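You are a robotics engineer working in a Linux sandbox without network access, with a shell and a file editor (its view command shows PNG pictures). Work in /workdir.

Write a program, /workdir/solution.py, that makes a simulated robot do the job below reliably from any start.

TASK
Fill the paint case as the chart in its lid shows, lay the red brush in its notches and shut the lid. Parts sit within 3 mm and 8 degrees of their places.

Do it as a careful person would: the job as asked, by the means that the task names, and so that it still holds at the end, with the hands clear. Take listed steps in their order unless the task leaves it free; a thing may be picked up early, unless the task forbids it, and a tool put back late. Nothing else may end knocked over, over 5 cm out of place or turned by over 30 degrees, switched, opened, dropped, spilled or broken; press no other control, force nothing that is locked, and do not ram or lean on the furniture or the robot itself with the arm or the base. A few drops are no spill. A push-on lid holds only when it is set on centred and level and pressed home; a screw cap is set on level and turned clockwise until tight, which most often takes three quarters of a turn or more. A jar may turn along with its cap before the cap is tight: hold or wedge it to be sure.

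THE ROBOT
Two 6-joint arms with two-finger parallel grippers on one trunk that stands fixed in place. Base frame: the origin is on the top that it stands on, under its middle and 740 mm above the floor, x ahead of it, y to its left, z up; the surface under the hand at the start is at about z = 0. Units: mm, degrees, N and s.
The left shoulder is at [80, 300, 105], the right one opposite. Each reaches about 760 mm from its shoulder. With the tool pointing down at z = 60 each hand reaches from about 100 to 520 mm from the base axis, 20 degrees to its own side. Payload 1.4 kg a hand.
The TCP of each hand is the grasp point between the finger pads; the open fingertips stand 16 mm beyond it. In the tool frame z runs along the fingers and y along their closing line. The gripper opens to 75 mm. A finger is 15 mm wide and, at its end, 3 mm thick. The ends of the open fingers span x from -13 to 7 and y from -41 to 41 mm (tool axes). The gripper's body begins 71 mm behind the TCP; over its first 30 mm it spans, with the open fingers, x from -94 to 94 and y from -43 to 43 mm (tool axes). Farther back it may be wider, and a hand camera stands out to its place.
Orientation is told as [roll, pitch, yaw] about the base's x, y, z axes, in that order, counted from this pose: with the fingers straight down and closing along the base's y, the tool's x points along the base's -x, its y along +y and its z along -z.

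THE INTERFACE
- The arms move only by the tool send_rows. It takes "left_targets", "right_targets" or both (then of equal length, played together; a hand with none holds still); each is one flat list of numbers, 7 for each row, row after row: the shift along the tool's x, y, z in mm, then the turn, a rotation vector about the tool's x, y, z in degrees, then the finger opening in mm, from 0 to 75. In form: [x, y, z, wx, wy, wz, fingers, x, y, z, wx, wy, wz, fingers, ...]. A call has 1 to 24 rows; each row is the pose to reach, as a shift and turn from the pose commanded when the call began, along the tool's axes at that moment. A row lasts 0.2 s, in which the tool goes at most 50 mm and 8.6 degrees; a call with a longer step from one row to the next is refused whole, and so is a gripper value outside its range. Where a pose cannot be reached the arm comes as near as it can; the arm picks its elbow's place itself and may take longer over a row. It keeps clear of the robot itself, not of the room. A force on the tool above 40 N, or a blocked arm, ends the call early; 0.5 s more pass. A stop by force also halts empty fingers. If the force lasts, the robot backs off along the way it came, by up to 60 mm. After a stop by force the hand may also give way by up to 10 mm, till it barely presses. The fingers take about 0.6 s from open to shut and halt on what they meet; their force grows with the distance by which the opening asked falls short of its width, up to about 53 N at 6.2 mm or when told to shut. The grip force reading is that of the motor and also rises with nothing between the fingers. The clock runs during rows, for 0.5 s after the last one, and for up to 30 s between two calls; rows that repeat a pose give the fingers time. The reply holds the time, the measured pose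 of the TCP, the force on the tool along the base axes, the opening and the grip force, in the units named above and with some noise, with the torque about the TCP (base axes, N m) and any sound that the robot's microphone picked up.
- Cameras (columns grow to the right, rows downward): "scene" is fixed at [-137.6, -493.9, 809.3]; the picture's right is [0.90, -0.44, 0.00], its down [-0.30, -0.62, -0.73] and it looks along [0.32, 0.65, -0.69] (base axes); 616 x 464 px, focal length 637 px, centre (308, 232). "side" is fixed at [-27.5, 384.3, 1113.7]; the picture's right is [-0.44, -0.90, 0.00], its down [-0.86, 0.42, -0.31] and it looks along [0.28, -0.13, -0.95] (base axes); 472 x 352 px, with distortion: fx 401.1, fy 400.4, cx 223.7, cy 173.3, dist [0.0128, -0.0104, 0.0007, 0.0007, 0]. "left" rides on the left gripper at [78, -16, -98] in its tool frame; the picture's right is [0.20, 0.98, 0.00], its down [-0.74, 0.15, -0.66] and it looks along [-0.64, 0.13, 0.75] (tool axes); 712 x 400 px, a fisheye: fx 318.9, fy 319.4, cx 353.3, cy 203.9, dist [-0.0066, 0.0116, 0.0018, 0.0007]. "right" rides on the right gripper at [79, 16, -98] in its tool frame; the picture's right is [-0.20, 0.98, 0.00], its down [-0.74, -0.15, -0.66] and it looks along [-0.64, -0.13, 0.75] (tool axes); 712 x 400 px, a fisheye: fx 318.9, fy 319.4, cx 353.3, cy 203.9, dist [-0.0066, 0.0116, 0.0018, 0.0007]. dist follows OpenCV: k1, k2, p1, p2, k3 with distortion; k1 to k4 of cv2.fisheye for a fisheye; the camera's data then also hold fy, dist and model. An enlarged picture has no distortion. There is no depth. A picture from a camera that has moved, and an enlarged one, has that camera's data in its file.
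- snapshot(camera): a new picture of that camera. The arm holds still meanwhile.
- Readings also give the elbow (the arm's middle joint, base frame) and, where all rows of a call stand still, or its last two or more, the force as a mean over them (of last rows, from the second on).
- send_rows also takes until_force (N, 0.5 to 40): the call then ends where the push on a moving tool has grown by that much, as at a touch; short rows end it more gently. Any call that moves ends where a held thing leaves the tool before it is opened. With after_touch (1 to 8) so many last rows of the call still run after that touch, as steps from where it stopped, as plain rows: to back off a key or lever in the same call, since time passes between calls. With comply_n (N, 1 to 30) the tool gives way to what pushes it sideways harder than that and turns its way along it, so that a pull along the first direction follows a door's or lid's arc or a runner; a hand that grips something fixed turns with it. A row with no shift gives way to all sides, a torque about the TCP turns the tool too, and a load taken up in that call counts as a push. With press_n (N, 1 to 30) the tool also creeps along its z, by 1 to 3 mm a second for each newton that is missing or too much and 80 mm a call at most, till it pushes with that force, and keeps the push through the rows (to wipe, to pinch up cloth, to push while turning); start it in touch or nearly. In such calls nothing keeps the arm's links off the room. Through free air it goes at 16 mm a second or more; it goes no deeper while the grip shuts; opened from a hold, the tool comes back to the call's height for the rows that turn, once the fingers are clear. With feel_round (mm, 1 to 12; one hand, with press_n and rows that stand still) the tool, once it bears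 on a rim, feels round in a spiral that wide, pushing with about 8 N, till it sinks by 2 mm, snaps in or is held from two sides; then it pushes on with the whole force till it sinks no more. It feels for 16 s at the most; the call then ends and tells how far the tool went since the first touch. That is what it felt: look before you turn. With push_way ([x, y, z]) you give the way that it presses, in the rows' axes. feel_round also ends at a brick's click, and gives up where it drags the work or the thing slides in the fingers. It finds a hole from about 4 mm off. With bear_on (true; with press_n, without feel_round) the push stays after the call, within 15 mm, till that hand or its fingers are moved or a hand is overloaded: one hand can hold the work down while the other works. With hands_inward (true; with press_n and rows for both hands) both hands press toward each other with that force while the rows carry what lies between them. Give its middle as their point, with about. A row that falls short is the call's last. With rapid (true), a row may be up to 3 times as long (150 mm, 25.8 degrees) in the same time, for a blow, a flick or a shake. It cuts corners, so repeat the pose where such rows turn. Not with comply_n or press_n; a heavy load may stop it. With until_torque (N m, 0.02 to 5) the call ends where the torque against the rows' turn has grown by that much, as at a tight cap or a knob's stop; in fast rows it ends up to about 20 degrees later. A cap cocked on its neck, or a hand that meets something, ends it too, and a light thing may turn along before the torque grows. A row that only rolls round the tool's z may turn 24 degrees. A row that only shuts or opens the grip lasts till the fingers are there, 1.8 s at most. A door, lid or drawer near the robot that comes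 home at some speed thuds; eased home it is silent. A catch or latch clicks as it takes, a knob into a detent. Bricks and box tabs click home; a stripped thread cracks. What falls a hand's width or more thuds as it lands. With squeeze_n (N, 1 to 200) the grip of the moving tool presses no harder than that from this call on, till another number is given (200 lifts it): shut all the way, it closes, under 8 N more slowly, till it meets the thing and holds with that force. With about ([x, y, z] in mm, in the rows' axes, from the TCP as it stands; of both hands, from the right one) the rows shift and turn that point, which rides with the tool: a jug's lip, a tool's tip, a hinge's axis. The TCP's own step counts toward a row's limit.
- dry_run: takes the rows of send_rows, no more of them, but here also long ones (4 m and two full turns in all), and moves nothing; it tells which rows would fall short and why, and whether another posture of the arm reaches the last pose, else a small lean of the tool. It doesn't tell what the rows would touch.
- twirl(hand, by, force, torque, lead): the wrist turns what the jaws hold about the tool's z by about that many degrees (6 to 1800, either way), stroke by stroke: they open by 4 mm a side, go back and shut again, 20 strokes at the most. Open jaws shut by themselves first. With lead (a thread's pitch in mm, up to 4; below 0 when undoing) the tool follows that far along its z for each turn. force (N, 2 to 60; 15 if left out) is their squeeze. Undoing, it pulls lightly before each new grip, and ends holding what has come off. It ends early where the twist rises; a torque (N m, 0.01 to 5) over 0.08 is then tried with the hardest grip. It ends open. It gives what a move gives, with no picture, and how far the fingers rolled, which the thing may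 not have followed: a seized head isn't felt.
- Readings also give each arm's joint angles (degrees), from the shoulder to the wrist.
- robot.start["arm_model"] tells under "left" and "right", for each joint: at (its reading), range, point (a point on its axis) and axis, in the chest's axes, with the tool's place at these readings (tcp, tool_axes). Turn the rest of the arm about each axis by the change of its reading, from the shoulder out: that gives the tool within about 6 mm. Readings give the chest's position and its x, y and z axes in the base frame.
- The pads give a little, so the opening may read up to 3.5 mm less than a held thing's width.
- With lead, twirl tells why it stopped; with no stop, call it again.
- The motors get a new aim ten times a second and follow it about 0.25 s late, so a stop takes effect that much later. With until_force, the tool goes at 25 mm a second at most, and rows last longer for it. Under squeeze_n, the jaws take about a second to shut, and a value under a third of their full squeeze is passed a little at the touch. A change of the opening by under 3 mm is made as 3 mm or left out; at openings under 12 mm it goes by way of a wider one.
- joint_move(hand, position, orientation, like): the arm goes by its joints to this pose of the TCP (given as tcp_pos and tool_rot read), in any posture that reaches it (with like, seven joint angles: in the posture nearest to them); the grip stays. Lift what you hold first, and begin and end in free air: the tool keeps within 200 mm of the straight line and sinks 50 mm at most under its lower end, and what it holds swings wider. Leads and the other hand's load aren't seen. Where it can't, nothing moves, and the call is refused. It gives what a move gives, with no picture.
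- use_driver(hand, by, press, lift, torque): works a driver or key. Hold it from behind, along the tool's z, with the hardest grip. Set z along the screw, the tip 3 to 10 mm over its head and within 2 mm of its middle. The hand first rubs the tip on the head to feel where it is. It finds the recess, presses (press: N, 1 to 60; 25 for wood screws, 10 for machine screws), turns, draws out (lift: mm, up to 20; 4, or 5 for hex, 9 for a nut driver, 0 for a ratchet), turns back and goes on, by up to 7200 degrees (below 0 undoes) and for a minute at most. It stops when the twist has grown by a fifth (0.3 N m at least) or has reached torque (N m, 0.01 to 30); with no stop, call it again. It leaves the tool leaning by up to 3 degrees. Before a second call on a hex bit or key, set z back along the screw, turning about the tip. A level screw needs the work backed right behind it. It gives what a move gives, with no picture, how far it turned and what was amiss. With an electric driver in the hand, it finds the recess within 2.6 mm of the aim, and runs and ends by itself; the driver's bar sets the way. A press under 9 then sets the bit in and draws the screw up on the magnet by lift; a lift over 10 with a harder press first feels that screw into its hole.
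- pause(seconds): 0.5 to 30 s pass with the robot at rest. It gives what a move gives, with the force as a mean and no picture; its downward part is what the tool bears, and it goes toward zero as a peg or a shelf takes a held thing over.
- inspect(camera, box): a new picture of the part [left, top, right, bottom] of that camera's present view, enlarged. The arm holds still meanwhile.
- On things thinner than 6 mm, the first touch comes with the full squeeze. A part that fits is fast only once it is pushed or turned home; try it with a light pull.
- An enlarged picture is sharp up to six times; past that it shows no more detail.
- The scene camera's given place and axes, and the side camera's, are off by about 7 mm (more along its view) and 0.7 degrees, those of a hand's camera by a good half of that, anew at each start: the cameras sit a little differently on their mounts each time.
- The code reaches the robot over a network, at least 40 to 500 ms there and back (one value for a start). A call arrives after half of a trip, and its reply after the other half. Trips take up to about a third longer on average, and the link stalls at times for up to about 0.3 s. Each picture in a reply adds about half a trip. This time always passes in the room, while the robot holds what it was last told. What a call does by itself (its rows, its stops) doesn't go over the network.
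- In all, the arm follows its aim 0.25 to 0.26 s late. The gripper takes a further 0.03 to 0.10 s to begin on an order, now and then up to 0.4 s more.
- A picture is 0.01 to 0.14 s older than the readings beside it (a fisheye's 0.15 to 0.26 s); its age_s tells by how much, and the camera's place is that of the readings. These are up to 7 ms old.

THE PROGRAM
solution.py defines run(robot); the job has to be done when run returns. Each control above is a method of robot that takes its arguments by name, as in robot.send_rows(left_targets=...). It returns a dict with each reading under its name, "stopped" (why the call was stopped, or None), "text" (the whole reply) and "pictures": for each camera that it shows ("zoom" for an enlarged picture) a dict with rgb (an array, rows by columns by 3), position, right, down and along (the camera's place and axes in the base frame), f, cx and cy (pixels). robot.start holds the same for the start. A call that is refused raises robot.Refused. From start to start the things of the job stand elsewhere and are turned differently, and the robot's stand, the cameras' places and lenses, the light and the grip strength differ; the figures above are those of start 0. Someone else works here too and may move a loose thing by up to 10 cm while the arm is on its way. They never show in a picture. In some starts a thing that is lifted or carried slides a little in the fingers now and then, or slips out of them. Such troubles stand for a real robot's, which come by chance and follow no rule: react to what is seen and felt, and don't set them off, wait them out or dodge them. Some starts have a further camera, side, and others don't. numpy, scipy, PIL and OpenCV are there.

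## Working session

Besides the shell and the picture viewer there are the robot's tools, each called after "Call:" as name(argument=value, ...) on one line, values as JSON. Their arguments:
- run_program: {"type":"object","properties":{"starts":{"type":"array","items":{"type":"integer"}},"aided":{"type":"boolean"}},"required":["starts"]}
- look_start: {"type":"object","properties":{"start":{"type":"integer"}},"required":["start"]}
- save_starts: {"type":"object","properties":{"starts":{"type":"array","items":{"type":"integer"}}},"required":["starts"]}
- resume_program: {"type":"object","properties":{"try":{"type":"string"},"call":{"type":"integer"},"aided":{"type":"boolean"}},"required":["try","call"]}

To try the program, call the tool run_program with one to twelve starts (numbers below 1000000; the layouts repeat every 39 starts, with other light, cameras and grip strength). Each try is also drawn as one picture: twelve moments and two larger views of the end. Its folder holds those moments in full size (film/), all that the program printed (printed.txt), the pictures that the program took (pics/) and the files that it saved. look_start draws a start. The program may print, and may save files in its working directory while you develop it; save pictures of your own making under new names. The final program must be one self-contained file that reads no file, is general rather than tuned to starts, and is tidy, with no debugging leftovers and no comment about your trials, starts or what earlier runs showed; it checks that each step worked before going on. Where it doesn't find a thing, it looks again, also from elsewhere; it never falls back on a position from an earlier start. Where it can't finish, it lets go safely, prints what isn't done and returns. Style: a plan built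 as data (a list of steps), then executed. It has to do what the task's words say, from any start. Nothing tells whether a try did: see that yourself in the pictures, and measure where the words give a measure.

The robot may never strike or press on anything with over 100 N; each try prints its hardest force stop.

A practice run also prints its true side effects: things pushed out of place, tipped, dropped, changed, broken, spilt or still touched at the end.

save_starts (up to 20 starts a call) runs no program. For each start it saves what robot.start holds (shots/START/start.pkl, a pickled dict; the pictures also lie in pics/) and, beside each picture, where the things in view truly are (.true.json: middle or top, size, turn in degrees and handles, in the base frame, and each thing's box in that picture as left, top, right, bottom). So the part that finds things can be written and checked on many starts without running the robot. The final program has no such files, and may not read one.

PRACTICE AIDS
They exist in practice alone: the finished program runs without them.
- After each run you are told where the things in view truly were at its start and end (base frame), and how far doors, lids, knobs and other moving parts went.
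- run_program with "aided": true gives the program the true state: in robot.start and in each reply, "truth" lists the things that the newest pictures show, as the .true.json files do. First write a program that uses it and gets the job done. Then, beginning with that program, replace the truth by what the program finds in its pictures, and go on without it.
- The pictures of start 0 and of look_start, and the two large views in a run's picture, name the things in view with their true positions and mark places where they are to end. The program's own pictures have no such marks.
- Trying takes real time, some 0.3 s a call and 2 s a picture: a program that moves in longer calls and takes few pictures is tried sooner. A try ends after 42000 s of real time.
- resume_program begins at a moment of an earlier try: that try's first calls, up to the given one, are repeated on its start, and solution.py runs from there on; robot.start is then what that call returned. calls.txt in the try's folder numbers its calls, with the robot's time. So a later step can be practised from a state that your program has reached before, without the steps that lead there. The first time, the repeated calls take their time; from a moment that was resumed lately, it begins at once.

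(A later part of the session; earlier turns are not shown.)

```bash
cd /workdir; cat src/70_survey.py; cat src/60_job.py
```

```text
# ---------------------------------------------------------------------------
# The steps of the job
# ---------------------------------------------------------------------------

def note_first_pictures(rig):
    for picture in rig.fixed.values():
        rig.scene.take_in(rig.hide_robot(picture))
    for arm in rig.arms.values():
        rig.scene.take_in(rig.hide_robot(arm.adopt(rig.robot.start["pictures"][arm.side]), arm), arm)


def raise_hands(rig):
    """Lift both hands above the height of any open lid."""
    for arm in rig.arms.values():
        space = Space(arm, [], OPEN)
        bearing, radius, _, heading = space.coordinates(arm.aim)[:4]
        arm.move(space.tools([(bearing, radius, 205, heading, -20, 0), (bearing, 220, 205, 0, -25, 0)]), OPEN, pace=3)
    rig.scan_fixed()


def find_the_case(rig):
    rig.search(lambda: rig.scene.case is not None, 5)


def read_the_chart(rig):
    scene = rig.scene
    for _ in range(4):
        unread = [k for k, readings in enumerate(scene.swatches) if not readings]
        if unread:
            lid = lid_frame(scene.case, LID_OPEN)
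            tray = apply(scene.case, grid(np.linspace(-100, 100, 4), (-40, 40), (TRAY_Z + 1,)))
            places = np.vstack([apply(lid, SWATCHES[unread] * (1, 1, 0) + (0, 0, LID_INNER - 1)), tray])
            normals = np.vstack([np.tile(-lid[:3, 2], (len(unread), 1)), np.tile((0, 0, 1), (len(tray), 1))])
            rig.view(places, np.r_[np.full(len(unread), 8 / len(unread)), np.ones(len(tray))], normals)


def sight_the_case(rig):
    """Once both hands have seen the case, they agree on where things are."""
    tray = apply(rig.scene.case, grid(np.linspace(-110, 110, 6), (-60, 0, 60), (TRAY_Z + 1,)))
    for side in [*SIDE] * 2:
        if side not in rig.reckoning.sighted:
            rig.view(tray, np.ones(len(tray)), least=4, sides=[side])


def find_the_parts(rig):
    rig.search(rig.scene.complete, 10)


def look_round(rig, centres, views):
    """Look at what counts as an obstacle near these places only because it has not been seen."""
    table, places = rig.scene.table, Table.CELLS[::4, ::4]
    nearness = ramp(norm(places[:, :, None] - np.array(centres) * (1, 1, 0)).min(-1), 300, 120)
    for _ in range(views):
        weights = nearness * (table.distance(places) < 0) * ramp(table.unseen[::4, ::4], 0.2, 0.8)
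        if weights.sum() < 10 or not rig.view(places[weights > 0], weights[weights > 0], least=8):
            break


def round_the_lid(scene):
    return list(apply(scene.case, grid((-120, 0, 120), (-60, 150), (0,))))


def find_the_room(rig):
    look_round(rig, round_the_lid(rig.scene) + [part.pose[:3, 3] for part in rig.scene.lying()], 5)


def beside_lid(scene, pose):
    return near_lid(scene, pose) and not scene.in_case(pose)


def is_trapped(rig, part):
    """Whether a part lies near the lid, where no hand can get at it."""
    return (part.pose is not None and beside_lid(rig.scene, part.pose)
            and best_grip(rig, part) < 0 and best_grip(rig, part, makeshift=True) < 2)


def clear_behind_lid(rig, trapped=None):
    """One hand holds the lid forward while the other looks behind it and fetches out what lies there."""
    scene = rig.scene
    behind = apply(scene.case, grid(np.linspace(-110, 110, 8), (112, 135, 160), (8,)))
    trapped = trapped or [pan for pan in scene.assignment().values() if is_trapped(rig, pan)]
    all_found = scene.complete()
    if all_found and not trapped:
        return
    spot = behind[np.argmax(scene.table.at(scene.table.unseen, behind) - 0.002 * norm(behind - behind.mean(0)))]
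    fork = best_hold(rig, trapped or [Pan(flat(*spot[:2], yaw_of(scene.case)), 0.0)])
    if fork is None:
        look_round(rig, round_the_lid(scene), 3)
        raise Awkward("the lid cannot be held aside")
    helper = rig.arms[other(fork.arm.side)]
    try:
        take_lid(rig, fork)
        if not all_found:
            rig.view(behind, np.ones(len(behind)))
        for part in trapped + [pan for pan in scene.pans if pan not in trapped and under_lid(scene.case, pan.pose)]:
            if part in scene.lying() and (move := move_aside(rig, part)):
                put_aside(rig, part, move)
    finally:
        with suppress(Setback):
            steady(rig, helper)
            rig.park(helper)
        leave_lid_open(rig, fork)
    if any(is_trapped(rig, part) for part in trapped):
        raise Awkward("something is still out of reach behind the lid")


def under_lid(case, pose):
    x, y, _ = apply(inv(case), pose[:3, 3])
    return abs(x) < CASE_HALF[0] + 10 and 0 < y - HINGE[1] < 110


def fetch(rig, wanted, goals):
    """Get the part that wanted() names into a hand that can bring it to a goal (in the case's frame)."""
    scene = rig.scene
    for arm in rig.arms.values():
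        if arm.load and arm.load.part is wanted():
            return arm
        if arm.load:
            set_down(rig, arm)
    rig.look_where_it_fell()
    for stray in [pan for pan in scene.pans if pan is not wanted() and scene.in_case(pan.pose)]:
        if move := move_aside(rig, stray):
            put_aside(rig, stray, move)
    if wanted() is None:
        rig.look_again(wanted)
    if wanted() is None:
        clear_behind_lid(rig)
    for n in range(5):
        if wanted() and best_grip(rig, wanted()) < 4:
            look_round(rig, [wanted().pose[:3, 3]], 2)
        if wanted() and n == 0 and is_trapped(rig, wanted()):
            with suppress(Awkward):
                clear_behind_lid(rig, [wanted()])
        part = wanted()
        if part is None:
            break
        direct = None if part.tumbled else best_move(rig, part, scene.case @ goals)
        aside = None if direct and direct.rating > 0 else move_aside(rig, part, scene.case @ goals)
        if aside:
            put_aside(rig, part, aside)
        elif direct:
            pick(rig, part, direct, lambda: wanted() is part)
            return direct.arm
        elif n > 0 and beside_lid(scene, part.pose):
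            clear_behind_lid(rig, [part])
        else:
            round_it = part.pose[:3, 3] + grid(np.linspace(-120, 120, 7), np.linspace(-120, 120, 7), (0,))
            rig.view(round_it, 0.1 + scene.table.at(scene.table.unseen, round_it))
    raise Setback("it is not found, or no hand can take it")


def is_in_after_all(rig, well):
    """Take a second look at a pan that is at its well but was not seen to sit there."""
    pan, seat = rig.scene.assignment().get(well), rig.scene.case @ SEATS[well]
    off = inv(seat) @ pan.pose if pan in rig.scene.lying() else shift(z=np.inf)
    if norm(off[:3, 3]) < 9 and tilt_of(off) < 12 and abs(wrap(yaw_of(off), 180)) < 6:
        arm = rig.view(apply(seat, [(0, 0, PAN[2])]), np.ones(1), near=160, square=0.9)
        with suppress(Setback):
            arm and confirm_seat(rig, arm, pan, well)
    return well in rig.scene.filled


def fill_well(rig, well):
    if is_in_after_all(rig, well):
        return
    arm = fetch(rig, lambda: rig.scene.assignment().get(well), well_goals(well))
    try:
        seat_pan(rig, arm, well)
    except Awkward:
        set_down(rig, arm)
        raise


def lay_the_brush(rig):
    arm = fetch(rig, lambda: rig.scene.brush, BRUSH_GOALS)
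    try:
        lay_in_notches(rig, arm)
    except Awkward:
        set_down(rig, arm)
        raise


def ease_lid_down(rig):
    """Turn the lid as far down as a hand can follow it, and slip the fingers off."""
    scene = rig.scene
    fork = next((fork for end in (LET_DOWN, 15.0, 35.0, 60.0) for fork in ways_to_fork(rig, end)), None)
    if fork is None:
        look_round(rig, round_the_lid(scene), 3)
        raise Setback("no hand can turn the lid")
    arm = fork.arm
    try:
        take_lid(rig, fork)
    except Setback:
        if scene.lid > 20:
            leave_lid_open(rig, fork)
            raise
    arm.at_lid, scene.lid = None, 0.0
    away = fork.drawn_back(scene.case, fork.end, 30)
    arm.move([away, raised(rig, arm, away, OPEN, (40.0, 20.0, 0.0))], OPEN, pace=0.8)


def shut_the_lid(rig):
    scene = rig.scene
    if scene.lid > 0:
        ease_lid_down(rig)
    top = apply(scene.case, loop(*CASE_HALF, HINGE[2] + LID_OUTER + 1, 30))
    rig.view(top, np.ones(len(top)))


def withdraw(rig):
    for arm in rig.arms.values():
        if arm.load:
            set_down(rig, arm)
        rig.park(arm)


def steady(rig, arm):
    """After a setback: note whether the hand still holds its part, lift it clear and look round."""
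    if arm.load and arm.width < arm.load.width - 4:
        rig.scene.lose(arm.load.part, arm.tool @ arm.load.held)
        arm.load = None
    if arm.tool[2, 3] < 60:
        arm.move(raised(rig, arm, arm.tool, arm.width, (70 - arm.tool[2, 3], 25.0, 12.0)),
                 None if arm.load else max(arm.opening, arm.width + 4))
        rig.glance(arm)


# ---------------------------------------------------------------------------
# The plan
# ---------------------------------------------------------------------------

@dataclass
class Step:
    """do(rig) is tried till done(scene) holds. A step without done only prepares others, and may be given up."""
    name: str
    do: object
    done: object = None
    tries: int = 3


PLAN = [
    Step("note what the first pictures show", note_first_pictures),
    Step("raise the hands", raise_hands),
    Step("find the case", find_the_case, lambda scene: scene.case is not None),
    Step("let both hands sight the case", sight_the_case),
    Step("read the chart", read_the_chart, lambda scene: all(scene.swatches)),
    Step("find the pans and the brush", find_the_parts),
    Step("see how much room there is", find_the_room),
    Step("fetch out pans from behind the lid", clear_behind_lid),
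    *(Step(f"fill well {k % 6 + 1} of the {('back', 'front')[k // 6]} row", partial(fill_well, well=k),
           lambda scene, k=k: k in scene.filled, tries=7) for k in range(len(WELLS))),
    Step("lay the brush in its notches", lay_the_brush, lambda scene: scene.brush_laid, tries=7),
    Step("shut the lid", shut_the_lid, lambda scene: scene.seen_shut, tries=5),
]


def attempt(rig, step):
    """Try a step once. Gives what went wrong, or None; the hands are then clear of the work again."""
    try:
        return step.do(rig)
    except Exception as setback:
        print(f"{step.name}: {setback}")
        isinstance(setback, Setback) or dbg('!!CRASH', __import__('traceback').format_exc())  #D
        for arm in rig.arms.values():
            if arm.tool[2, 3] < 90 and not isinstance(setback, Moved):
                arm.spoilt.append(arm.tool)
            with suppress(Exception):
                steady(rig, arm)
        with suppress(Exception):
            rig.look_where_it_fell()
        return setback


def execute(rig, plan):
    """Always work at the first step that is not done, be it one that has come undone. Gives those left."""
    tries, through = {step.name: step.tries for step in plan}, set()
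    while left := [step for step in plan if not (step.done(rig.scene) if step.done else step.name in through)]:
        step = left[0]
        if tries[step.name] <= 0:
            break
        setback = attempt(rig, step)
        tries[step.name] -= 0.4 if isinstance(setback, Moved) else 1
        if setback is None or tries[step.name] <= 0:
            through.add(step.name)
    return left


def run(robot):
    rig = Rig(robot)
    left = [step.name for step in execute(rig, PLAN) if step.done]
    print("Not done: " + "; ".join(left) if left else "The case is filled, the brush laid in and the lid shut.")
    execute(rig, [Step("draw the hands back", withdraw)])


# ---------------------------------------------------------------------------
# Getting about and looking round
# ---------------------------------------------------------------------------

def other(side):
    return "right" if side == "left" else "left"


def shifted(before, after, period=360):
    return norm(before[:2, 3] - after[:2, 3]) > 16 or abs(wrap(yaw_of(before) - yaw_of(after), period)) > 9


class Rig:
    """The two arms and the cameras in the scene."""

    def __init__(self, robot):
        self.robot, self.rng = robot, np.random.default_rng(0)
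        self.reckoning = Reckoning()
        self.arms = {side: Arm(robot, side, self.reckoning) for side in SIDE}
        self.scene = Scene([arm.shadow() for arm in self.arms.values()] + [block(HERE, (-50, -50, 0), (50, 50, 1))])
        self.fixed = {name: Picture(data) for name, data in robot.start["pictures"].items() if name not in SIDE}

    def space(self, arm, opening, without=None, other_at=None, loaded=True):
        """The room for an arm; other_at is a tool frame at which to imagine the other arm."""
        mate = self.arms[other(arm.side)]
        return Space(arm, self.scene.obstacles(without), opening, arm.load_balls() if loaded else None,
                     mate.balls(other_at))

    def travel(self, arm, goal, opening=None, wary=False):
        """Go to a tool frame by a clear way. If wary, stop short of it to see that the case has stayed put."""
        opening = arm.opening if opening is None else opening
        way = self.space(arm, arm.width if arm.load else max(opening, arm.opening)).way(arm.aim, goal, self.rng)
        if way is None:
            arm.spoilt.append(goal)
            raise Blocked(f"no clear way for the {arm.side} arm")
        pace = 2.0 if arm.load else 3.5
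        far = np.flatnonzero(norm(way[:, :3, 3] - goal[:3, 3]) > 90)
        if wary and len(far) > 3:
            arm.move(way[:far[-1] + 1], opening, pace)
            case, way = self.scene.case, way[far[-1] + 1:]
            self.glance(arm)
            if shifted(case, self.scene.case):
                raise Moved("the case")
        arm.move(way, opening, pace)

    def berth(self, arm):
        """A place near its own base where an arm is out of the way."""
        space = Space(arm, self.scene.obstacles(), OPEN)
        out = SIDE[arm.side]
        tools = space.tools([(bearing * out, radius, z, 0, pitch, 0) for bearing in (30, 10, -10, -30)
                             for radius in (190, 240) for z, pitch in ((130, -10), (205, -25))])
        return tools[np.argmax(np.minimum(space.gaps(tools), 20) - 0.1 * np.arange(len(tools)))]

    def park(self, arm):
        berth = self.berth(arm)
        if norm(arm.aim[:3, 3] - berth[:3, 3]) > 10 or norm(to_vector(inv(arm.aim) @ berth)[3:]) > 5:
            self.travel(arm, berth)

    def hide_robot(self, picture, looking=None):
        for arm in self.arms.values():
            centres, radii = arm.balls()
            count = sum(map(len, LINK_BALLS[:2])) if arm is looking else len(radii)
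            picture.hide_balls(centres[:count], np.maximum(radii[:count], 9))
        for post in POSTS:
            centres = line(post.a, post.b, 20)
            picture.hide_balls(centres, np.full(len(centres), post.radius))
        return picture

    def glance(self, arm):
        """Take in a wide picture from a hand's camera."""
        picture = self.hide_robot(arm.glance(), arm)
        if arm.load:
            arm.hide_load(picture, 6.0)
        return picture, self.scene.take_in(picture, arm)

    def zoom_fixed(self, name, middle, reach):
        """Take in a fixed camera's enlarged picture of a square on the table, if that is in its view."""
        lens = self.fixed[name]
        pixels = lens.pixels(middle + grid((-reach, reach), (-reach, reach), (0, 30)))
        low, high = np.clip(pixels.min(0), 0, lens.size), np.clip(pixels.max(0), 0, lens.size)
        if (high - low).min() > 25 and np.abs(pixels).max() < 5000:
            zoom = self.robot.inspect(camera=name, box=np.r_[low, high].astype(int).tolist())["pictures"]["zoom"]
            self.scene.take_in(self.hide_robot(Picture(zoom, lens.gain)))

    def scan_fixed(self):
        """Go over the table with the fixed cameras wherever something may still be hiding."""
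        for name, lens in self.fixed.items():
            picture = self.hide_robot(Picture(self.robot.snapshot(camera=name)["pictures"][name], lens.gain))
            self.scene.take_in(picture)
            tiles = list(grid((20, 290, 540), (-420, -140, 140, 420), (0,)))
            while tiles and not self.scene.complete():
                places, weights = self.scene.hiding_places()
                weights = weights * picture.shows(picture.pixels(places)) * (self.scene.table.at(
                    self.scene.table.to_edge, places) > 0) * in_sight(places, picture.pose[:3, 3], self.scene.lid_blocks())
                gains = [weights @ (np.abs(places - tile)[:, :2].max(1) < 150) for tile in tiles]
                if max(gains) < 1.0:
                    break
                self.zoom_fixed(name, tiles.pop(int(np.argmax(gains))), 175)

    def view(self, places, weights, normal=(0, 0, 1), least=0.5, sides=tuple(SIDE), near=330, square=0.6):
        """Move a hand to where its camera sees most of the places, and take that in. Gives the arm, or None.

        A place counts in full from within `near`, if the line of sight's cosines to its normal and to the camera's axis
        are about as high as `square`.
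        """
        if len(places) > 350:
            chosen = self.rng.choice(len(places), 350, p=weights / weights.sum())
            places, weights = places[chosen], np.full(350, weights.sum() / 350)
        offers = []
        for arm in (self.arms[side] for side in sides if not self.arms[side].load and self.arms[side].at_lid is None):
            space = self.space(arm, OPEN)
            options = self.rng.uniform((-130, 130, 70, -118, -60, -40), (130, 620, 330, 118, 15, 40), (4000, 6))
            options = options[space.room(space.tools(options)) > 6]
            cameras = space.tools(options) @ arm.mount
            way = cameras[:, None, :3, 3] - places
            worth = (arm.lens.shows(arm.lens.project(apply(inv(cameras), places)), 30) * ramp(norm(way), 2 * near, near)
                     * ramp((unit(way) * normal).sum(-1), square - 0.4, square)
                     * ramp(-(unit(way) * cameras[:, None, :3, 2]).sum(-1), square - 0.5, square - 0.1)
                     * in_sight(places, cameras[:, None, :3, 3], self.scene.lid_blocks()[:1])) @ weights
            rating = worth / (1 + space.length(options, space.coordinates(arm.aim)) / 2500)
            best = np.argsort(-rating)[:200]
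            best = best[(space.gaps(space.tools(options[best])) > 18) & (worth[best] > least)]
            offers += [(rating[k], arm, space, space.tools(options[k])) for k in best[:3]]
        for _, arm, space, tool in sorted(offers, key=lambda offer: -offer[0]):
            way = space.way(arm.aim, tool, self.rng)
            if way is not None:
                arm.move(way, OPEN, pace=3.5)
                self.glance(arm)
                return arm
        return None

    def look_where_it_fell(self):
        """Look closely, from one side after another, round the place where a part was lost."""
        scene = self.scene
        for n in range(7):
            if scene.fallen is None or scene.complete():
                break
            middle, steps = scene.fallen.pose[:3, 3] * (1, 1, 0), np.linspace(-1, 1, 5) * (50 + 15 * n)
            normal = rot(2, 137 * n) @ rot(1, 22) @ (0, 0, 1)
            arm = self.view(middle + grid(steps, steps, (15,)), np.ones(25), normal, near=230, square=0.95)
            for half_width in (130, 200) if arm else ():
                if isinstance(scene.fallen, Pan):
                    picture = self.hide_robot(arm.look(middle, half_width), arm)
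                    scene.track_fallen_pan(picture, max(0.78 - 0.06 * n, 0.52))
        scene.missed, scene.fallen = scene.fallen or scene.missed, None

    def look_again(self, found):
        """Search afresh for something that is not where it was."""
        scene = self.scene
        scene.table.unseen = np.maximum(scene.table.unseen, 0.15)
        self.scan_fixed()
        self.search(found, 8)
        if not found():
            scene.fallen, scene.missed = scene.missed, None
            self.look_where_it_fell()

    def search(self, found, views):
        for _ in range(views):
            if found() or not self.view(*self.scene.hiding_places()):
                break
```

```bash
cd /workdir; cat src/50_arm.py src/20_space.py; sed -n 1,125p src/52_parts.py
```

```text
# ---------------------------------------------------------------------------
# Driving one arm
# ---------------------------------------------------------------------------

class Setback(Exception):
    """A step did not go as planned; it may be tried again after a fresh look."""


class Moved(Setback):
    """Something is not where it was, and the plan for it has to be made anew."""

    def __init__(self, what):
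        super().__init__(f"{what} was not where it had been")


class Blocked(Setback):
    """No clear way was found."""


class Awkward(Setback):
    """A part is held in a way that does not serve, and has to be put down and taken anew."""


RIGHT_MOUNT = from_vector([78.5, 16.2, -97.8, -29.5, -36.28, 96.85])
MOUNT = {"right": RIGHT_MOUNT, "left": np.diag([1, -1, 1, 1.0]) @ RIGHT_MOUNT @ np.diag([-1, 1, 1, 1.0])}
OPEN = 75.0


def finger_hulls(opening):
    """Convex pieces of the gripper, in the tool frame."""
    hulls = [np.array([(x, s * (opening / 2 + y), z) for z, front, back, thick in pair
                       for x in (front, back) for y in (0, thick)])
             for s in (1, -1) for pair in zip(FINGER, FINGER[1:])]
    return hulls + [grid((-96, 15), (-62, 62), (-56, -75))]


def offset_by(side, tools, offsets):
    return links_of(side, joints_of(side, tools) + offsets)[3]


class Reckoning:
    """A Kalman filter for both arms' joint offsets and for the case's x, y and yaw, which tie the two together."""

    SLOTS = {"left": slice(0, 6), "right": slice(6, 12)}
    SPREAD = np.r_[np.tile((2.0, 1.3, 1.3, 2.3, 2.0, 2.0), 2), 0, 0, 0]
    DRIFT, UNKNOWN = np.r_[np.zeros(12), 0.7, 0.7, 0.2], np.r_[np.zeros(12), 300, 300, 60]
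    NOISE = np.array([1.8, 1.8, 0.7, 0.25, 0.25, 0.3])

    def __init__(self):
        self.state, self.covariance = np.zeros(15), np.diag(self.SPREAD ** 2 + self.UNKNOWN ** 2)
        self.sighted = set()

    @property
    def case(self):
        return flat(*self.state[12:])

    def learn(self, side, read, in_tool, fit_covariance, is_case):
        """Take in a thing that lies flat on the table, as a hand at the reading saw it."""
        slot, rows = self.SLOTS[side], slice(0, 6) if is_case else slice(2, 5)
        seen = offset_by(side, read, self.state[slot]) @ in_tool

        def faults(state):
            meant = frame(rot(2, state[..., 14]), state[..., 12:] * (1, 1, 0)) if is_case else level(seen)
            return to_vector(inv(meant) @ offset_by(side, read, state[..., slot]) @ in_tool)[..., rows]

        def update(state, covariance, limit):
            fault = faults(state)
            slopes = (faults(state + 0.1 * np.eye(15)) - fault).T / 0.1
            spread = slopes @ covariance @ slopes.T + (9 * fit_covariance + np.diag(self.NOISE ** 2))[rows, rows]
            if fault @ np.linalg.solve(spread, fault) > limit:
                return False
            gain = covariance @ slopes.T @ np.linalg.inv(spread)
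            self.state, self.covariance = state - gain @ fault, covariance - gain @ slopes @ covariance
            return True

        wander = self.DRIFT.copy()
        wander[slot] = 0.05 * self.SPREAD[slot]
        covariance = self.covariance + np.diag(wander ** 2)
        if not is_case:
            update(self.state, covariance, 60)
        elif not (self.sighted and update(self.state, covariance, 30)):
            # The case has been moved, perhaps a while ago, so what it has taught is doubted again.
            self.sighted.clear()
            update(np.r_[self.state[:12], seen[:2, 3], yaw_of(seen)],
                   covariance + np.diag((0.3 * self.SPREAD) ** 2 + self.UNKNOWN ** 2), 60)
        self.sighted |= {side} if is_case else set()


class Arm:
    """Poses given to and taken from an arm are true ones: the readings, corrected by learned joint offsets."""

    def __init__(self, robot, side, reckoning):
        self.robot, self.side, self.reckoning = robot, side, reckoning
        self.gain, self.mount, self.mount_known = np.ones(3, np.float32), MOUNT[side], False
        self.take_readings(robot.start)
        self.sent, self.opening = self.read, min(self.width, OPEN)
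        self.load, self.at_lid, self.spoilt = None, None, []
        self.lens = self.adopt(robot.start["pictures"][side])

    def take_readings(self, reply):
        roll, pitch, yaw = reply[self.side + "_tool_rot"]
        self.read = frame(rot(2, yaw) @ rot(1, pitch) @ rot(0, roll) @ TOOL_DOWN, reply[self.side + "_tcp_pos"])
        self.width = reply[self.side + "_width"]

    @property
    def offsets(self):
        return self.reckoning.state[Reckoning.SLOTS[self.side]]

    @property
    def tool(self):
        return offset_by(self.side, self.read, self.offsets)

    @property
    def aim(self):
        return offset_by(self.side, self.sent, self.offsets)

    def shadow(self):
        """The strip of table under the arm."""
        base = arm_base(self.side)
        x, y = self.tool[:2, 3] - base[:2]
        return block(flat(*base[:2], np.degrees(np.arctan2(y, x))), (-90, -70, 0), (np.hypot(x, y), 70, 1))

    def hide_load(self, picture, pad):
        picture.hide(apply(inv(self.mount), self.load.part.block(self.load.held, pad).corners()), 1)

    def load_balls(self):
        return None if self.load is None else self.load.balls()

    def balls(self, tool=None):
        return arm_balls(self.side, joints_of(self.side, self.tool if tool is None else tool), self.width,
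                         self.load_balls())

    def move(self, tools=None, opening=None, pace=1.0, rest=1, **options):
        """Pass through the tool frames; pace 1 is 10 mm or 2 degrees a row. opening may be given for each frame."""
        opening = np.clip(self.opening if opening is None else opening, 0, OPEN)
        rows, openings = [self.sent], np.atleast_1d(opening)
        if tools is not None:
            corners = np.concatenate([[self.sent], offset_by(self.side, np.reshape(tools, (-1, 4, 4)), -self.offsets)])
            legs = to_vector(inv(corners[:-1]) @ corners[1:])
            times = np.r_[0, np.cumsum(np.maximum(norm(legs[:, :3]) / 10, norm(legs[:, 3:]) / 2) / pace + 1e-6)]
            places = np.interp(np.linspace(0, times[-1], int(times[-1]) + 2)[1:], times, np.arange(len(times)))
            leg = np.minimum(places.astype(int), len(legs) - 1)
            rows = list(corners[leg] @ from_vector(legs[leg] * (places - leg)[:, None]))
            openings = np.interp(places, np.arange(1, len(times)), np.broadcast_to(opening, len(legs)))
        self.play(rows + rows[-1:] * rest, np.r_[openings, [openings[-1]] * rest], **options)

    def play(self, rows, openings, **options):
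        """Send poses, in the arm's own reckoning, one to a row."""
        for first in range(0, len(rows), 24):
            part, self.opening = np.array(rows[first:first + 24]), openings[first:first + 24][-1]
            targets = np.column_stack([to_vector(inv(self.sent) @ part), openings[first:first + 24]])
            reply = self.robot.send_rows(**{self.side + "_targets": targets.ravel().tolist()}, **options)
            self.take_readings(reply)
            lag = to_vector(inv(self.read) @ part[-1])
            astray = norm(lag[:3]) > 25 or norm(lag[3:]) > 8
            self.sent = self.read if reply["stopped"] or astray else part[-1]
            if reply["stopped"] or astray:
                raise Setback(reply["stopped"] or f"the {self.side} arm fell short of its aim")
            if self.load and self.width < self.load.width - 4:
                raise Setback(f"the {self.load.part.NAME} left the {self.side} hand")

    def settle(self, tool, way=(0, 0, -6.0)):
        """Arrive along the way with every joint turning, so that play and friction are taken up alike each time."""
        end = joints_of(self.side, tool)
        lead = joints_of(self.side, shift(*np.negative(way)) @ tool) - end
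        lead = np.where(np.abs(lead) < 0.02, 1, np.sign(lead)) * np.maximum(np.abs(lead), (0.8, 0.6, 0.6, 1.1, 1.1, 1.1))
        start = links_of(self.side, end + lead)[3]
        count = int(max(norm(start[:3, 3] - self.aim[:3, 3]) / 15, norm(to_vector(inv(self.aim) @ start)[3:]) / 4)) + 1
        tools = [*between(self.aim, start, np.arange(1, count + 1) / count),
                 *links_of(self.side, end + np.outer((1, 0.65, 0.3, 0, 0), lead))[3]]
        self.play(list(offset_by(self.side, np.array(tools), -self.offsets)), np.full(len(tools), self.opening))

    def follow(self, tools, openings, stride):
        """Go along tool frames, so many at a time, making up for how far the arm has sagged or trailed so far."""
        for first in range(0, len(tools), stride):
            lag = np.clip(self.aim[:3, 3] - self.tool[:3, 3], -12, 12)
            self.move(shift(*lag) @ np.array(tools[first:first + stride]), openings[first:first + stride], pace=0.7)

    def lower(self, point, height, up):
        """Sink, by the readings, till a point in the tool's frame is down at a height along up."""
        for _ in range(3):
            left = apply(self.tool, point) @ up - height
            if left < 0.7:
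                break
            self.move(shift(*-min(left, 8.0) * up) @ self.aim, pace=0.3)

    def look(self, at=None, half_width=200):
        """An enlarged picture from the hand's camera round a point, with the fingers marked as hidden."""
        self.lens.pose = self.tool @ self.mount
        middle = self.lens.centre if at is None else self.lens.pixels(np.array([at]))[0]
        half = np.minimum(half_width, self.lens.size / 2)
        middle = np.clip(middle, half, self.lens.size - half)
        box = np.round(np.r_[middle - half, middle + half]).astype(int).tolist()
        return self.adopt(self.robot.inspect(camera=self.side, box=box)["pictures"]["zoom"])

    def glance(self):
        return self.adopt(self.robot.snapshot(camera=self.side)["pictures"][self.side])

    def adopt(self, data):
        picture = Picture(data, self.gain)
        self.gain = picture.gain
        if not self.mount_known:
            self.find_mount(picture)
        self.place(picture)
        for hull in finger_hulls(self.width):
            picture.hide(apply(inv(self.mount), hull), picture.focal[0] * (0.002 if self.mount_known else 0.04))
        return picture

    def place(self, picture):
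        """Give a picture the camera's present pose, and how far that may be off."""
        picture.pose, slot = self.tool @ self.mount, Reckoning.SLOTS[self.side]
        nudged = offset_by(self.side, self.read, self.offsets + 0.1 * np.eye(6)) @ self.mount
        slopes = to_vector(inv(picture.pose) @ nudged).T / 0.1
        spread = np.sqrt(np.diag(slopes @ self.reckoning.covariance[slot, slot] @ slopes.T))
        picture.slack, picture.skew = 0.6 * norm(spread[:3]), np.radians(0.8 + 0.35 * norm(spread[3:]))

    def find_mount(self, picture):
        """Find where the camera really sits on the hand from how it sees the open fingers."""
        if self.width < 55:
            return
        picture.pose = MOUNT[self.side]
        reaches = np.array((14, 9, 6, 4, 3, 2, 2)) * max(1, picture.focal[0] / 450)
        fits = [fit_edges(picture, shift(*picture.pose[:3, :3] @ seed), lambda eye: finger_edges(self.width), reaches,
                          (4, 4, 4, 0.4, 0.4, 0.4), HERE) for seed in grid((-3, 3), (0,), (-5, 5))]
        best = max(fits, key=lambda fit: fit.found)
        if best.share > 0.78 and best.shown > 60:
            self.mount, self.mount_known = inv(best.pose) @ picture.pose, True

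    def learn(self, picture, fit, is_case):
        """Refine the joint offsets from a thing that lies flat on the table; moves picture and fit along."""
        in_tool = inv(self.tool) @ fit.pose
        self.reckoning.learn(self.side, self.read, in_tool, fit.covariance, is_case)
        self.place(picture)
        fit.pose = self.tool @ in_tool


class Space:
    """The room that one arm has among a set of obstacles, and ways through it."""

    LOW = 45.0
    TRAVEL_GAP = 12.0
    WEIGHTS = np.array([6.0, 1.0, 1.0, 2.0, 3.0, 3.0])

    def __init__(self, arm, obstacles, opening, load=None, other=None):
        self.side, self.offsets, self.spoilt = arm.side, arm.offsets, arm.spoilt
        self.opening, self.load, self.other = opening, load, other
        self.low = [o for o in obstacles if o.top < self.LOW]
        self.tall = [o for o in obstacles if o.top >= self.LOW]

    def room(self, tools):
        """How many degrees the joints' readings keep from their limits."""
        return joint_room(joints_of(self.side, tools) - self.offsets)

    def gaps(self, tools):
        """Clearance (mm, 30 at most) for each tool frame; -99 where the joints don't reach."""
        tools = np.asarray(tools).reshape(-1, 4, 4)
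        q = joints_of(self.side, tools)
        reached = joint_room(q - self.offsets) > 1.5
        result = np.full(len(tools), -99.0)
        if not reached.any():
            return result
        centres, radii = arm_balls(self.side, q[reached], self.opening, self.load)
        lever = norm(centres - apply(tools[reached], [(0, 0, TIP_Z)]))
        radii = radii + 0.045 * np.clip(lever - 20, 0, 300)
        gap = np.minimum(centres[..., 2] - radii, 30.0)
        low = centres[..., 2] - radii < self.LOW + 30
        gap[low] = np.minimum(gap[low], self._distance(self.low, centres[low]) - radii[low])
        gap = np.minimum(gap, self._distance(self.tall + [POLE], centres) - radii)
        outer = len(LINK_BALLS[0]) + len(LINK_BALLS[1]) - 1
        to_trunk = self._distance(TRUNK, centres[:, outer:])
        close = (to_trunk - radii[:, outer:]).min(-1) < 30
        as_read = arm_balls(self.side, q[reached][close] - self.offsets, self.opening, self.load)[0]
        to_trunk[close] = np.minimum(to_trunk[close], self._distance(TRUNK, as_read[:, outer:]) - 3)
        gap[:, outer:] = np.minimum(gap[:, outer:], to_trunk - radii[:, outer:])
        if self.other is not None:
            near, sizes = self.other
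            squared = (centres ** 2).sum(-1)[..., None] + (near ** 2).sum(-1) - 2 * centres @ near.T
            gap = np.minimum(gap, (np.sqrt(np.maximum(squared, 0)) - sizes).min(-1) - radii)
        result[reached] = gap.min(-1)
        return result

    def dislike(self, tools):
        """How like each tool frame is to those at which something has gone wrong."""
        total = np.zeros(len(tools))
        for spoilt in self.spoilt:
            off = to_vector(inv(spoilt) @ tools)
            total += 6 * ramp(norm(off[:, :3]), 70, 40) * ramp(norm(off[:, 3:]), 35, 5)
        return total

    @staticmethod
    def _distance(obstacles, points):
        d = np.full(points.shape[:-1], 999.0)
        for o in obstacles:
            d = np.minimum(d, o.distance(points))
        return d

    def coordinates(self, tool):
        """Bearing, radius and height about the arm's base; heading off the bearing, pitch and lean."""
        x, y = tool[:2, 3] - arm_base(self.side)[:2]
        bearing = np.degrees(np.arctan2(y, x))
        lean, pitch, yaw = Rotation.from_matrix(tool[:3, :3] @ TOOL_DOWN).as_euler("xyz", degrees=True)
        return np.array([bearing, np.hypot(x, y), tool[2, 3], wrap(yaw - bearing), pitch, lean])

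    def tools(self, c):
        c = np.asarray(c, float)
        bearing = np.radians(c[..., 0])
        x, y = arm_base(self.side)[:2]
        place = np.stack([x + c[..., 1] * np.cos(bearing), y + c[..., 1] * np.sin(bearing), c[..., 2]], -1)
        return frame(rot(2, c[..., 0] + c[..., 3]) @ rot(1, c[..., 4]) @ rot(0, c[..., 5]) @ TOOL_DOWN, place)

    def length(self, a, b):
        return norm((b - a) * self.WEIGHTS)

    def steps(self, a, b, step=10.0):
        return np.linspace(a, b, int(self.length(a, b) / step) + 2)

    def way(self, start, goal, rng):
        """Tool frames of a clear way from start to goal, or None. A loaded hand keeps its tilt and stays low."""
        ends = np.array([self.coordinates(start), self.coordinates(goal)])
        end_gaps = np.minimum(self.gaps(np.array([start, goal])), self.TRAVEL_GAP) - 1.0
        if end_gaps[1] < -8:
            return None

        def free(c):
            need = np.minimum(self.TRAVEL_GAP, (end_gaps + 0.06 * self.length(c[:, None], ends)).min(-1))
            if end_gaps[0] < -50:
                need = np.where(self.length(c, ends[0]) < 30, -100, np.maximum(need, 0))
            return self.gaps(self.tools(c)) >= need

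        def clear(a, b):
            return free(self.steps(a, b)).all()

        corners = [ends[0], ends[1]] if clear(*ends) else self._search(ends, free, rng)
        if corners is None:
            return None
        for _ in range(30 if len(corners) > 2 else 0):
            dense = np.vstack([self.steps(a, b, 30)[:-1] for a, b in zip(corners, corners[1:])] + [corners[-1]])
            owner = np.concatenate([[k] * (len(self.steps(a, b, 30)) - 1)
                                    for k, (a, b) in enumerate(zip(corners, corners[1:]))] + [[len(corners) - 1]])
            i, j = sorted(rng.integers(len(dense), size=2))
            if owner[j] > owner[i] and clear(dense[i], dense[j]):
                corners = corners[:owner[i] + 1] + [dense[i], dense[j]] + corners[owner[j] + 1:]
        return self.tools(np.vstack([self.steps(a, b, 15)[1:] for a, b in zip(corners, corners[1:])]))

    def _search(self, ends, free, rng):
        """Grow a tree from either end until the two meet."""
        trees = [[(ends[0], None)], [(ends[1], None)]]

        def grow(tree, target):
            k = int(np.argmin(self.length(np.array([c for c, _ in tree]), target)))
            steps = self.steps(tree[k][0], target)
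            ok = free(steps)
            n = len(ok) if ok.all() else int(np.argmin(ok))
            for c in [*steps[6:n - 1:8], *(steps[n - 1:n] if n > 1 else [])]:
                tree.append((c, k))
                k = len(tree) - 1
            return k, ok.all()

        def branch(tree, k):
            return [] if k is None else branch(tree, tree[k][1]) + [tree[k][0]]

        low, high = ends.min(0), ends.max(0)
        for attempt in range(400):
            width = min(1.0, 0.25 + attempt / 80)
            loose = width if self.load is None else max(0.0, width - 0.6)
            below = np.array([25, 60 + 200 * width, 0, 60 * width, 45 * loose, 30 * loose])
            above = np.array([25, 120 * width, 30 + 200 * (width if self.load is None else width ** 2),
                              60 * width, 15 * loose, 30 * loose])
            targets = rng.uniform(np.maximum(low - below, (-150, 110, 0, -125, -70, -70)), high + above, (12, 6))
            targets = targets[free(targets)]
            if len(targets):
                first = attempt % 2
                i, _ = grow(trees[first], targets[0])
                j, met = grow(trees[1 - first], trees[first][i][0])
                if met:
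                    corners = branch(trees[first], i) + branch(trees[1 - first], j)[::-1]
                    return corners[::-1] if first else corners
        return None


# ---------------------------------------------------------------------------
# The parts that are moved
# ---------------------------------------------------------------------------

def colour_gap(a, b, shade=0.28):
    """How unlike two colours are, in standard deviations; shade may dim either by a share, and gloss may pale it."""
    a, b = np.broadcast_arrays(np.maximum(a, 0) + 0.1, np.maximum(b, 0) + 0.1)
    middle = np.sqrt(a * b)
    causes = np.stack([(1 - 0.1 / middle) * np.asarray(shade)[..., None], 0.055 / middle], -1)
    spread = causes @ np.swapaxes(causes, -1, -2) + np.eye(3) * (0.035 + 0.008 / middle[..., None]) ** 2
    d = np.log(a / b)[..., None]
    return np.sqrt((d * np.linalg.solve(spread, d)).sum((-1, -2)))


def is_white(colour):
    return colour.min() > 0.68


def best_colour(readings, sharp_enough):
    """The median of (sharpness, colour) readings, in which the sharp ones count most."""
    sharpness, colours = map(np.array, zip(*readings))
    return colours[np.argmin(norm(colours[:, None] - colours) @ np.minimum(sharpness, sharp_enough) ** 2)]


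@dataclass
class Grip:
    """tool is the tool's frame in a part's as the fingers come down, squared that after the pads have turned the part."""
    tool: np.ndarray
    squared: np.ndarray
    width: float
    opening: float
    liking: float


@cache
def grip_frame(heading, pitch, lowest, aside=0.0, lean=0.0):
    """A tool frame with the pads' ends over the origin, or aside of it, and the fingers' lowest corner at a height."""
    r = rot(2, heading) @ rot(0, lean) @ rot(1, pitch) @ TOOL_DOWN
    corners = np.array([(TIP_FRONT, 0, TIP_Z), (TIP_BACK, 0, TIP_Z), (-13, 0, 6)]) @ r.T
    x, y, _ = r @ (-1, 0, 12) + rot(2, heading) @ (aside, 0, 0)
    return frame(r, (-x, -y, lowest - corners[:, 2].min()))


GAPE, NARROW_GAPE = 16.0, 7.0
PITCHES = (-50, -40, -30, -20, -10, 0, 10, 20, 30, 40)


@dataclass(eq=False)
class Pan:
    """pose is None while a hand holds it; doubt tells how far off it may be."""
    pose: np.ndarray
    doubt: float
    readings: list = field(default_factory=list)
    seen: int = 0

    NAME, SQUEEZE, MIDDLE = "pan", 30, PAN_MIDDLE
    BALLS = balls(grid((-12, 0, 12), (-18, 0, 18), (0, 15)), 0)
    block = staticmethod(pan_block)

    @property
    def colour(self):
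        return best_colour(self.readings, CLOSE)

    @property
    def stands(self):
        """Whether it is upright on the table."""
        return self.pose is not None and self.pose[2, 3] < 1.5 and tilt_of(self.pose) < 1

    @property
    def tumbled(self):
        return stance_of(self.pose) != UPRIGHT

    @classmethod
    def bottom(cls, pose):
        return apply(pose, cls.BALLS[:, :3])[:, 2].min()

    @staticmethod
    def on_table(pose):
        stance = STANCES[stance_of(pose)]
        return level(pose @ inv(stance)) @ stance

    def edges(self, eye):
        return pan_edges(eye, not is_white(self.colour))

    def unlike(self, colours):
        """How unlike each of the colours its readings are on the whole."""
        sharpness, seen = map(np.array, zip(*self.readings))
        gaps = colour_gap(colours[:, None], seen, np.where(sharpness > CLOSE, 0.15, 0.28))
        return np.sqrt(np.average(np.minimum(gaps, 8) ** 2, 1, np.minimum(sharpness, 2) ** 2))

    def grips(self, pose):
        """Grips from above, whichever way up it is; across its length is best."""
        stance = STANCES[stance_of(pose)]
        x, y, z = np.abs(stance[:3, :3]) @ PAN
        depth, gapes = (8.0, [GAPE]) if self.bottom(pose) < 1.5 else (6.5, [NARROW_GAPE, GAPE])
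        return [Grip(*[inv(stance) @ grip_frame(heading, pitch, z - depth)] * 2, width, width + gape,
                     -2 * (width < y) - 0.06 * abs(pitch - 5) - 0.3 * (max(gapes) - gape))
                for heading, width in ((0, y), (90, x), (180, y), (270, x)) for pitch in PITCHES for gape in gapes]

    def makeshift_grips(self):
        """Off-centre, leaning and skew grips, good enough to get a pan out of a tight place."""
        ways = [way for way in grid((0, 1, -1), (0, 1, -1), (0, 1, -1, 1.8, -1.8)) if not (way[0] and way[2])]
        return [Grip(grip_frame(heading + 15 * skew, pitch, 7.0 - abs(lean), aside * (15 - width / 4), lean * 340 / width),
                     grip_frame(heading, pitch, 7.0), width, width + 12 + 3 * abs(lean) + 6 * abs(skew),
                     -2 - 0.04 * abs(pitch) - abs(aside) - 1.5 * abs(lean) - 4 * abs(skew))
                for heading, width in zip((0, 90, 180, 270), PAN[[1, 0, 1, 0]])
                for pitch in PITCHES for aside, lean, skew in ways if not self.tumbled]

    @classmethod
    def ways_to_lie(cls, pose):
        """Frames over the origin, and their likings, at which to let go a pan that is now posed so.

        A hand can roll a tumbled one by a little less than a quarter turn; from there it falls on the next face.
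        """
        stance = stance_of(pose)
        if stance == UPRIGHT:
            return HERE[None], [0.0]
        rolled = [frame(rot(axis, tilt)) @ STANCES[goal] for axis in (0, 1) for tilt in (-20, 20)
                  for goal in ((ON_ITS_SIDE, ON_ITS_SIDE + 1) if stance == UPSIDE_DOWN else (UPRIGHT,))]
        return np.array([STANCES[stance]] + [shift(z=-cls.bottom(way)) @ way for way in rolled]), [-30.0] + [0.0] * len(rolled)

    def locate(self, picture):
        """Its fit in a close picture, the same way round as it was thought to be; or None."""
```

```bash
cd /workdir; ls; ls 031_start41 031_start53 2>/dev/null | head -30; cat dev/f.sh; for s in 41 53; do echo == $s; grep -E '!!|SOUND|STOP' $(ls -d */031_start$s 031_start$s 2>/dev/null | head -1)/dbg.txt | cut -c1-150 | head -60; done
```

```text
dev
pics
runs
shots
solution.py
src
start0
view
#!/bin/bash
# f.sh RUN k0 k1 [width]: dbg lines without the pic lines' tails
awk -F'[][ ]' -v A=$2 -v B=$3 '{k=$2+0} (k>=A&&k<=B)' /workdir/runs/$1*/dbg.txt|grep '^\['|grep -vE '= (left|right)$|steady (left|right) *$| travel |pic fixed'|sed -E 's/ chart 12 brush.*//; s/ p[0-9]+ t[0-9]+\]/]/'|cut -c1-${4:-140}
== 41
[160 p65 t386]   !! Moved the pan was not where it had been
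[164 p67 t394]   !! Moved the pan was not where it had been
[353 p140 t808]   !! Awkward the pan did not go into its well
[436 p175 t949]   !! Awkward the pan did not go into its well
[491 p195 t1068]   !! Moved the case was not where it had been
[498 p199 t1080]   !! Moved the case was not where it had been
[507 p204 t1096]   !! Moved the case was not where it had been
[516 p209 t1114]   !! Moved the case was not where it had been
[526 p214 t1131]   !! Moved the case was not where it had been
[533 p218 t1144]   !! Moved the case was not where it had been
[540 p222 t1157]   !! Moved the case was not where it had been
[549 p227 t1175]   !! Moved the case was not where it had been
[556 p231 t1189]   !! Moved the case was not where it had been
[565 p236 t1205]   !! Moved the case was not where it had been
[574 p241 t1221]   !! Moved the case was not where it had been
[585 p246 t1241]   !! Moved the case was not where it had been
[592 p250 t1255]   !! Moved the case was not where it had been
[601 p255 t1273]   !! Moved the case was not where it had been
[610 p260 t1292]   !! Moved the case was not where it had been
[617 p264 t1307]   !! Moved the case was not where it had been
[629 p270 t1329]   !! Moved the case was not where it had been
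[641 p276 t1353]   !! Moved the case was not where it had been
== 53
[43 p29 t75]    !! Blocked no clear way for the right arm
[43 p29 t75]   !! Blocked no clear way for the right arm
[43 p29 t75]    !! Blocked no clear way for the right arm
[43 p29 t75]   !! Blocked no clear way for the right arm
[43 p29 t75]    !! Blocked no clear way for the right arm
[43 p29 t75]   !! Blocked no clear way for the right arm
[46 p30 t104]   !! Moved the pan was not where it had been
[116 p66 t222]    !! Setback the lid is not between the fingers
[508 p217 t909]   !! Setback the right arm fell short of its aim
[510 p218 t910]   !! Awkward the pan cannot be put in as it is held
[510 p218 t910]   !! Setback there is no free spot for the pan
[510 p218 t910]   !! Awkward the pan cannot be put in as it is held
[510 p218 t910]   !! Setback there is no free spot for the pan
[510 p218 t910]   !! Awkward the pan cannot be put in as it is held
[510 p218 t910]   !! Setback there is no free spot for the pan
[510 p218 t910]   !! Awkward the pan cannot be put in as it is held
[510 p218 t910]   !! Setback there is no free spot for the pan
[510 p218 t910]   !! Awkward the pan cannot be put in as it is held
[510 p218 t910]   !! Setback there is no free spot for the pan
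[510 p218 t910]   !! Awkward the pan cannot be put in as it is held
[510 p218 t910]   !! Setback there is no free spot for the pan
[510 p218 t910]   !! Setback there is no free spot for the pan
[510 p218 t910]   !! Setback there is no free spot for the pan
[510 p218 t910]   !! Setback there is no free spot for the pan
```

```bash
cd /workdir; dev/f.sh 031_start41 300 353 170 | grep -E 'gaps|!!|pick|Move|grip|close|down' | cut -c1-170; echo ......; dev/f.sh 031_start41 380 492 170 | grep -E 'gaps|!!|pick|Move|grip' | cut -c1-170
```

```text
[305]   close [-1.   0.7 -1.2  1.   9.  -0. ] [-0.7  0.3 -0.   1.1  0.7  4.2]
[307]   down [-0.3 -2.1 -0.8  0.2 -0.4 -0.4]
[314]   gaps [-1.5  0.6] h 32.6 pan [ 2.2  0.2 30.8  0.7 -9.6 -0.2] held [-1.5 -0.1 19.1] 
[316]   gaps [2.1 1.2] h 4.3 pan [-1.5  0.6  6.8  4.3  5.1 -0. ] held [-1.5 -0.1 19.1] 
[320]   gaps [0.1 0.5] h -1.9 pan [ 0.5 -0.1  0.9  4.6  6.1  0.2] held [-1.5 -0.1 19.1] sunk
[322]   gaps [-0.1  0.6] h -1.9 pan [ 0.5 -0.  -1.6  0.5  0.6  0.4] held [-1.5 -0.1 19.1] sunk
[324]   gaps [-0.4 -0.1] h 9.6 pan [ 0.9 -0.6  9.7 -0.   0.6  0.3] held [-1.5  0.  19.1] 
[326]   gaps [1.8 1.9] h 6.1 pan [-1.1  1.4  8.7  4.5  5.5 -0.3] held [-1.5 -0.  19.2] 
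[329]   gaps [0.1 0.5] h -2.4 pan [ 0.6 -0.1  0.5  5.2  6.1 -0.2] held [-1.5 -0.  19.2] sunk
[331]   gaps [-0.1  0.6] h -1.8 pan [ 0.5 -0.  -1.7  0.4  0.1  0.4] held [-1.5 -0.  19.2] sunk
[333]   gaps [-1.9 -0.4] h 10.1 pan [ 2.4 -0.9 10.2  0.1  0.4 -0. ] held [-1.5 -0.  19. ] 
[335]   gaps [2.9 1.7] h 6.1 pan [-2.2  1.1  8.6  4.5  5.5 -0.2] held [-1.5 -0.1 19.1] 
[338]   gaps [0.1 0.5] h -1.8 pan [ 0.6 -0.2  1.1  5.1  6.1 -0.1] held [-1.5 -0.1 19.1] sunk
[340]   gaps [-0.1  0.5] h -2.0 pan [ 0.5 -0.  -1.7  0.5  0.7  0.3] held [-1.5 -0.1 19.1] sunk
[342]   gaps [-0.5  0.9] h 10.4 pan [ 1.   0.4 10.5  0.1  0.6  0.1] held [-1.5  0.  19.1] 
[344]   gaps [1.3 0.4] h 4.8 pan [-0.6 -0.1  7.3  4.2  5.6 -0.3] held [-1.5  0.  19.1] 
[346]   gaps [3.5 2.6] h 4.3 pan [-2.7  2.   7.1  4.9  6.2 -0.2] held [-1.6 -0.  19.1] 
[350]   gaps [0.3 0.5] h -2.9 pan [ 0.5 -0.   0.2  5.4  7.1 -0.3] held [-1.6 -0.  19.1] sunk
[352]   gaps [-0.1  0.6] h -1.6 pan [ 0.4 -0.  -1.6  0.3 -0.3  0.5] held [-1.6 -0.  19.1] sunk
[353]   !! Awkward the pan did not go into its well
[353]  set_down left
......
[382]   gaps [2.1 0. ] h -1.2 pan [-1.3 -0.5  1.9  5.2  7.2 -0.5] held [ 4.7 -0.  20.4] sunk
[384]   gaps [2.3 0.1] h -1.8 pan [-1.4 -0.4  1.5  5.3  8.  -0.5] held [ 4.7 -0.  20.4] sunk
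[386]   gaps [2.4 0.1] h -1.8 pan [-1.4 -0.4  1.8  5.4  8.9 -0.5] held [ 4.7 -0.  20.4] sunk
[388]   gaps [2.4 0.1] h -1.7 pan [-1.4 -0.4  2.   5.5  9.7 -0.5] held [ 4.7 -0.  20.4] sunk
[390]   gaps [2.5 0.2] h -1.8 pan [-1.4 -0.4  2.   5.5 10.3 -0.6] held [ 4.7 -0.  20.4] sunk
[392]   gaps [-0.5  0.3] h 11.0 pan [ 1.5 -0.2 14.6  5.1  9.5 -0.8] held [ 4.7 -0.  20.4] 
[394]   gaps [2.9 2.8] h 6.1 pan [-2.1  2.3  8.7  4.5  6.1 -0.4] held [ 4.7 -0.1 20.4] 
[397]   gaps [2.2 2.6] h -1.7 pan [-1.4  2.   1.6  5.6  7.4 -0.3] held [ 4.7 -0.1 20.4] sunk
[399]   gaps [2.5 0.2] h -2.3 pan [-1.6 -0.4  1.3  5.9  8.1 -0.5] held [ 4.7 -0.1 20.4] sunk
[401]   gaps [2.4 0.1] h -1.7 pan [-1.5 -0.5  2.1  6.1  9.1 -0.5] held [ 4.7 -0.1 20.4] sunk
[403]   gaps [2.4 0.1] h -1.7 pan [-1.4 -0.5  2.3  6.1  9.9 -0.6] held [ 4.7 -0.1 20.4] sunk
[405]   gaps [2.4 0.1] h -1.0 pan [-1.3 -0.5  3.1  6.2 10.4 -0.7] held [ 4.7 -0.1 20.4] sunk
[407]   gaps [ 0.2 -0.1] h 10.7 pan [ 0.9 -0.6 14.5  5.8  9.8 -0.9] held [ 4.6 -0.  20.4] 
[409]   gaps [2.4 2.3] h 6.4 pan [-1.6  1.8  9.1  4.6  5.8 -0.4] held [ 4.7 -0.  20.5] 
[412]   gaps [2.3 0.2] h -2.7 pan [-1.5 -0.3  0.5  5.3  7.1 -0.5] held [ 4.7 -0.  20.5] sunk
[414]   gaps [2.2 0.2] h -2.0 pan [-1.3 -0.4  1.4  5.4  8.  -0.5] held [ 4.7 -0.  20.5] sunk
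[416]   gaps [2.4 0.2] h -1.9 pan [-1.4 -0.4  1.8  5.6  9.  -0.6] held [ 4.7 -0.  20.5] sunk
[418]   gaps [2.4 0.1] h -1.6 pan [-1.3 -0.4  2.1  5.6  9.7 -0.6] held [ 4.7 -0.  20.5] sunk
[420]   gaps [2.3 0.1] h -1.4 pan [-1.3 -0.4  2.5  5.6 10.4 -0.7] held [ 4.7 -0.  20.5] sunk
[422]   gaps [-0.6 -0.5] h 11.3 pan [ 1.7 -0.9 14.9  5.3  9.6 -1.1] held [ 4.6 -0.  20.4] 
[424]   gaps [3.6 3. ] h 5.3 pan [-2.9  2.4  7.9  4.4  6.1 -0.1] held [ 4.7 -0.1 20.3] 
[427]   gaps [2.3 0.5] h -1.4 pan [-1.5 -0.1  1.8  5.3  7.5 -0.3] held [ 4.7 -0.1 20.3] sunk
[429]   gaps [2.4 0.1] h -1.5 pan [-1.5 -0.5  1.9  5.3  8.2 -0.4] held [ 4.7 -0.1 20.3] sunk
[431]   gaps [2.5 0.1] h -1.8 pan [-1.6 -0.5  1.8  5.4  9.1 -0.4] held [ 4.7 -0.1 20.3] sunk
[433]   gaps [2.6 0.1] h -2.0 pan [-1.6 -0.5  1.8  5.4 10.2 -0.4] held [ 4.7 -0.1 20.3] sunk
[435]   gaps [2.6 0.2] h -2.1 pan [-1.6 -0.5  1.9  5.4 11.1 -0.4] held [ 4.7 -0.1 20.3] sunk
[436]   !! Awkward the pan did not go into its well
[445]  pick pan(228 301 0 y122 t0) Move(22.4 left w36 (5 0 23 y180 t30) ->(251 160 6 y54 t0))
[459]   gaps [-0.8  3.2] h 22.5 pan [-1.5  2.8 23.   1.1 -0.6  0.6] held [-6.9  0.1 22.1] 
[461]   gaps [3.8 1.7] h 7.4 pan [ 3.2  1.1  9.9  4.3 -5.3 -0.3] held [-7.4 -0.  22.3] 
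[465]   gaps [0.2 0.2] h -2.3 pan [-0.6 -0.3  0.4  4.7 -5.7  0.4] held [-7.4 -0.  22.3] sunk
[467]   gaps [0.5 0.4] h -3.9 pan [ 0.1 -0.1 -3.4  0.7 -1.4 -0.2] held [-7.4 -0.  22.3] sunk
[470]  pick pan(7 89 0 y102 t0) Move(22.8 left w36 (8 -0 23 y-0 t40) ->(229 133 6 y54 t0))
[485]   gaps [-1.4  2.9] h 27.2 pan [-1.8  2.4 27.2  0.3  0.3 -0.2] held [ 7.8  0.  22.1] 
[487]   gaps [4.5 1.4] h 6.7 pan [ 3.8  0.9  9.   3.8 -5.6  0.4] held [ 7.8 -0.  22.2] 
[491]   !! Moved the case was not where it had been
```

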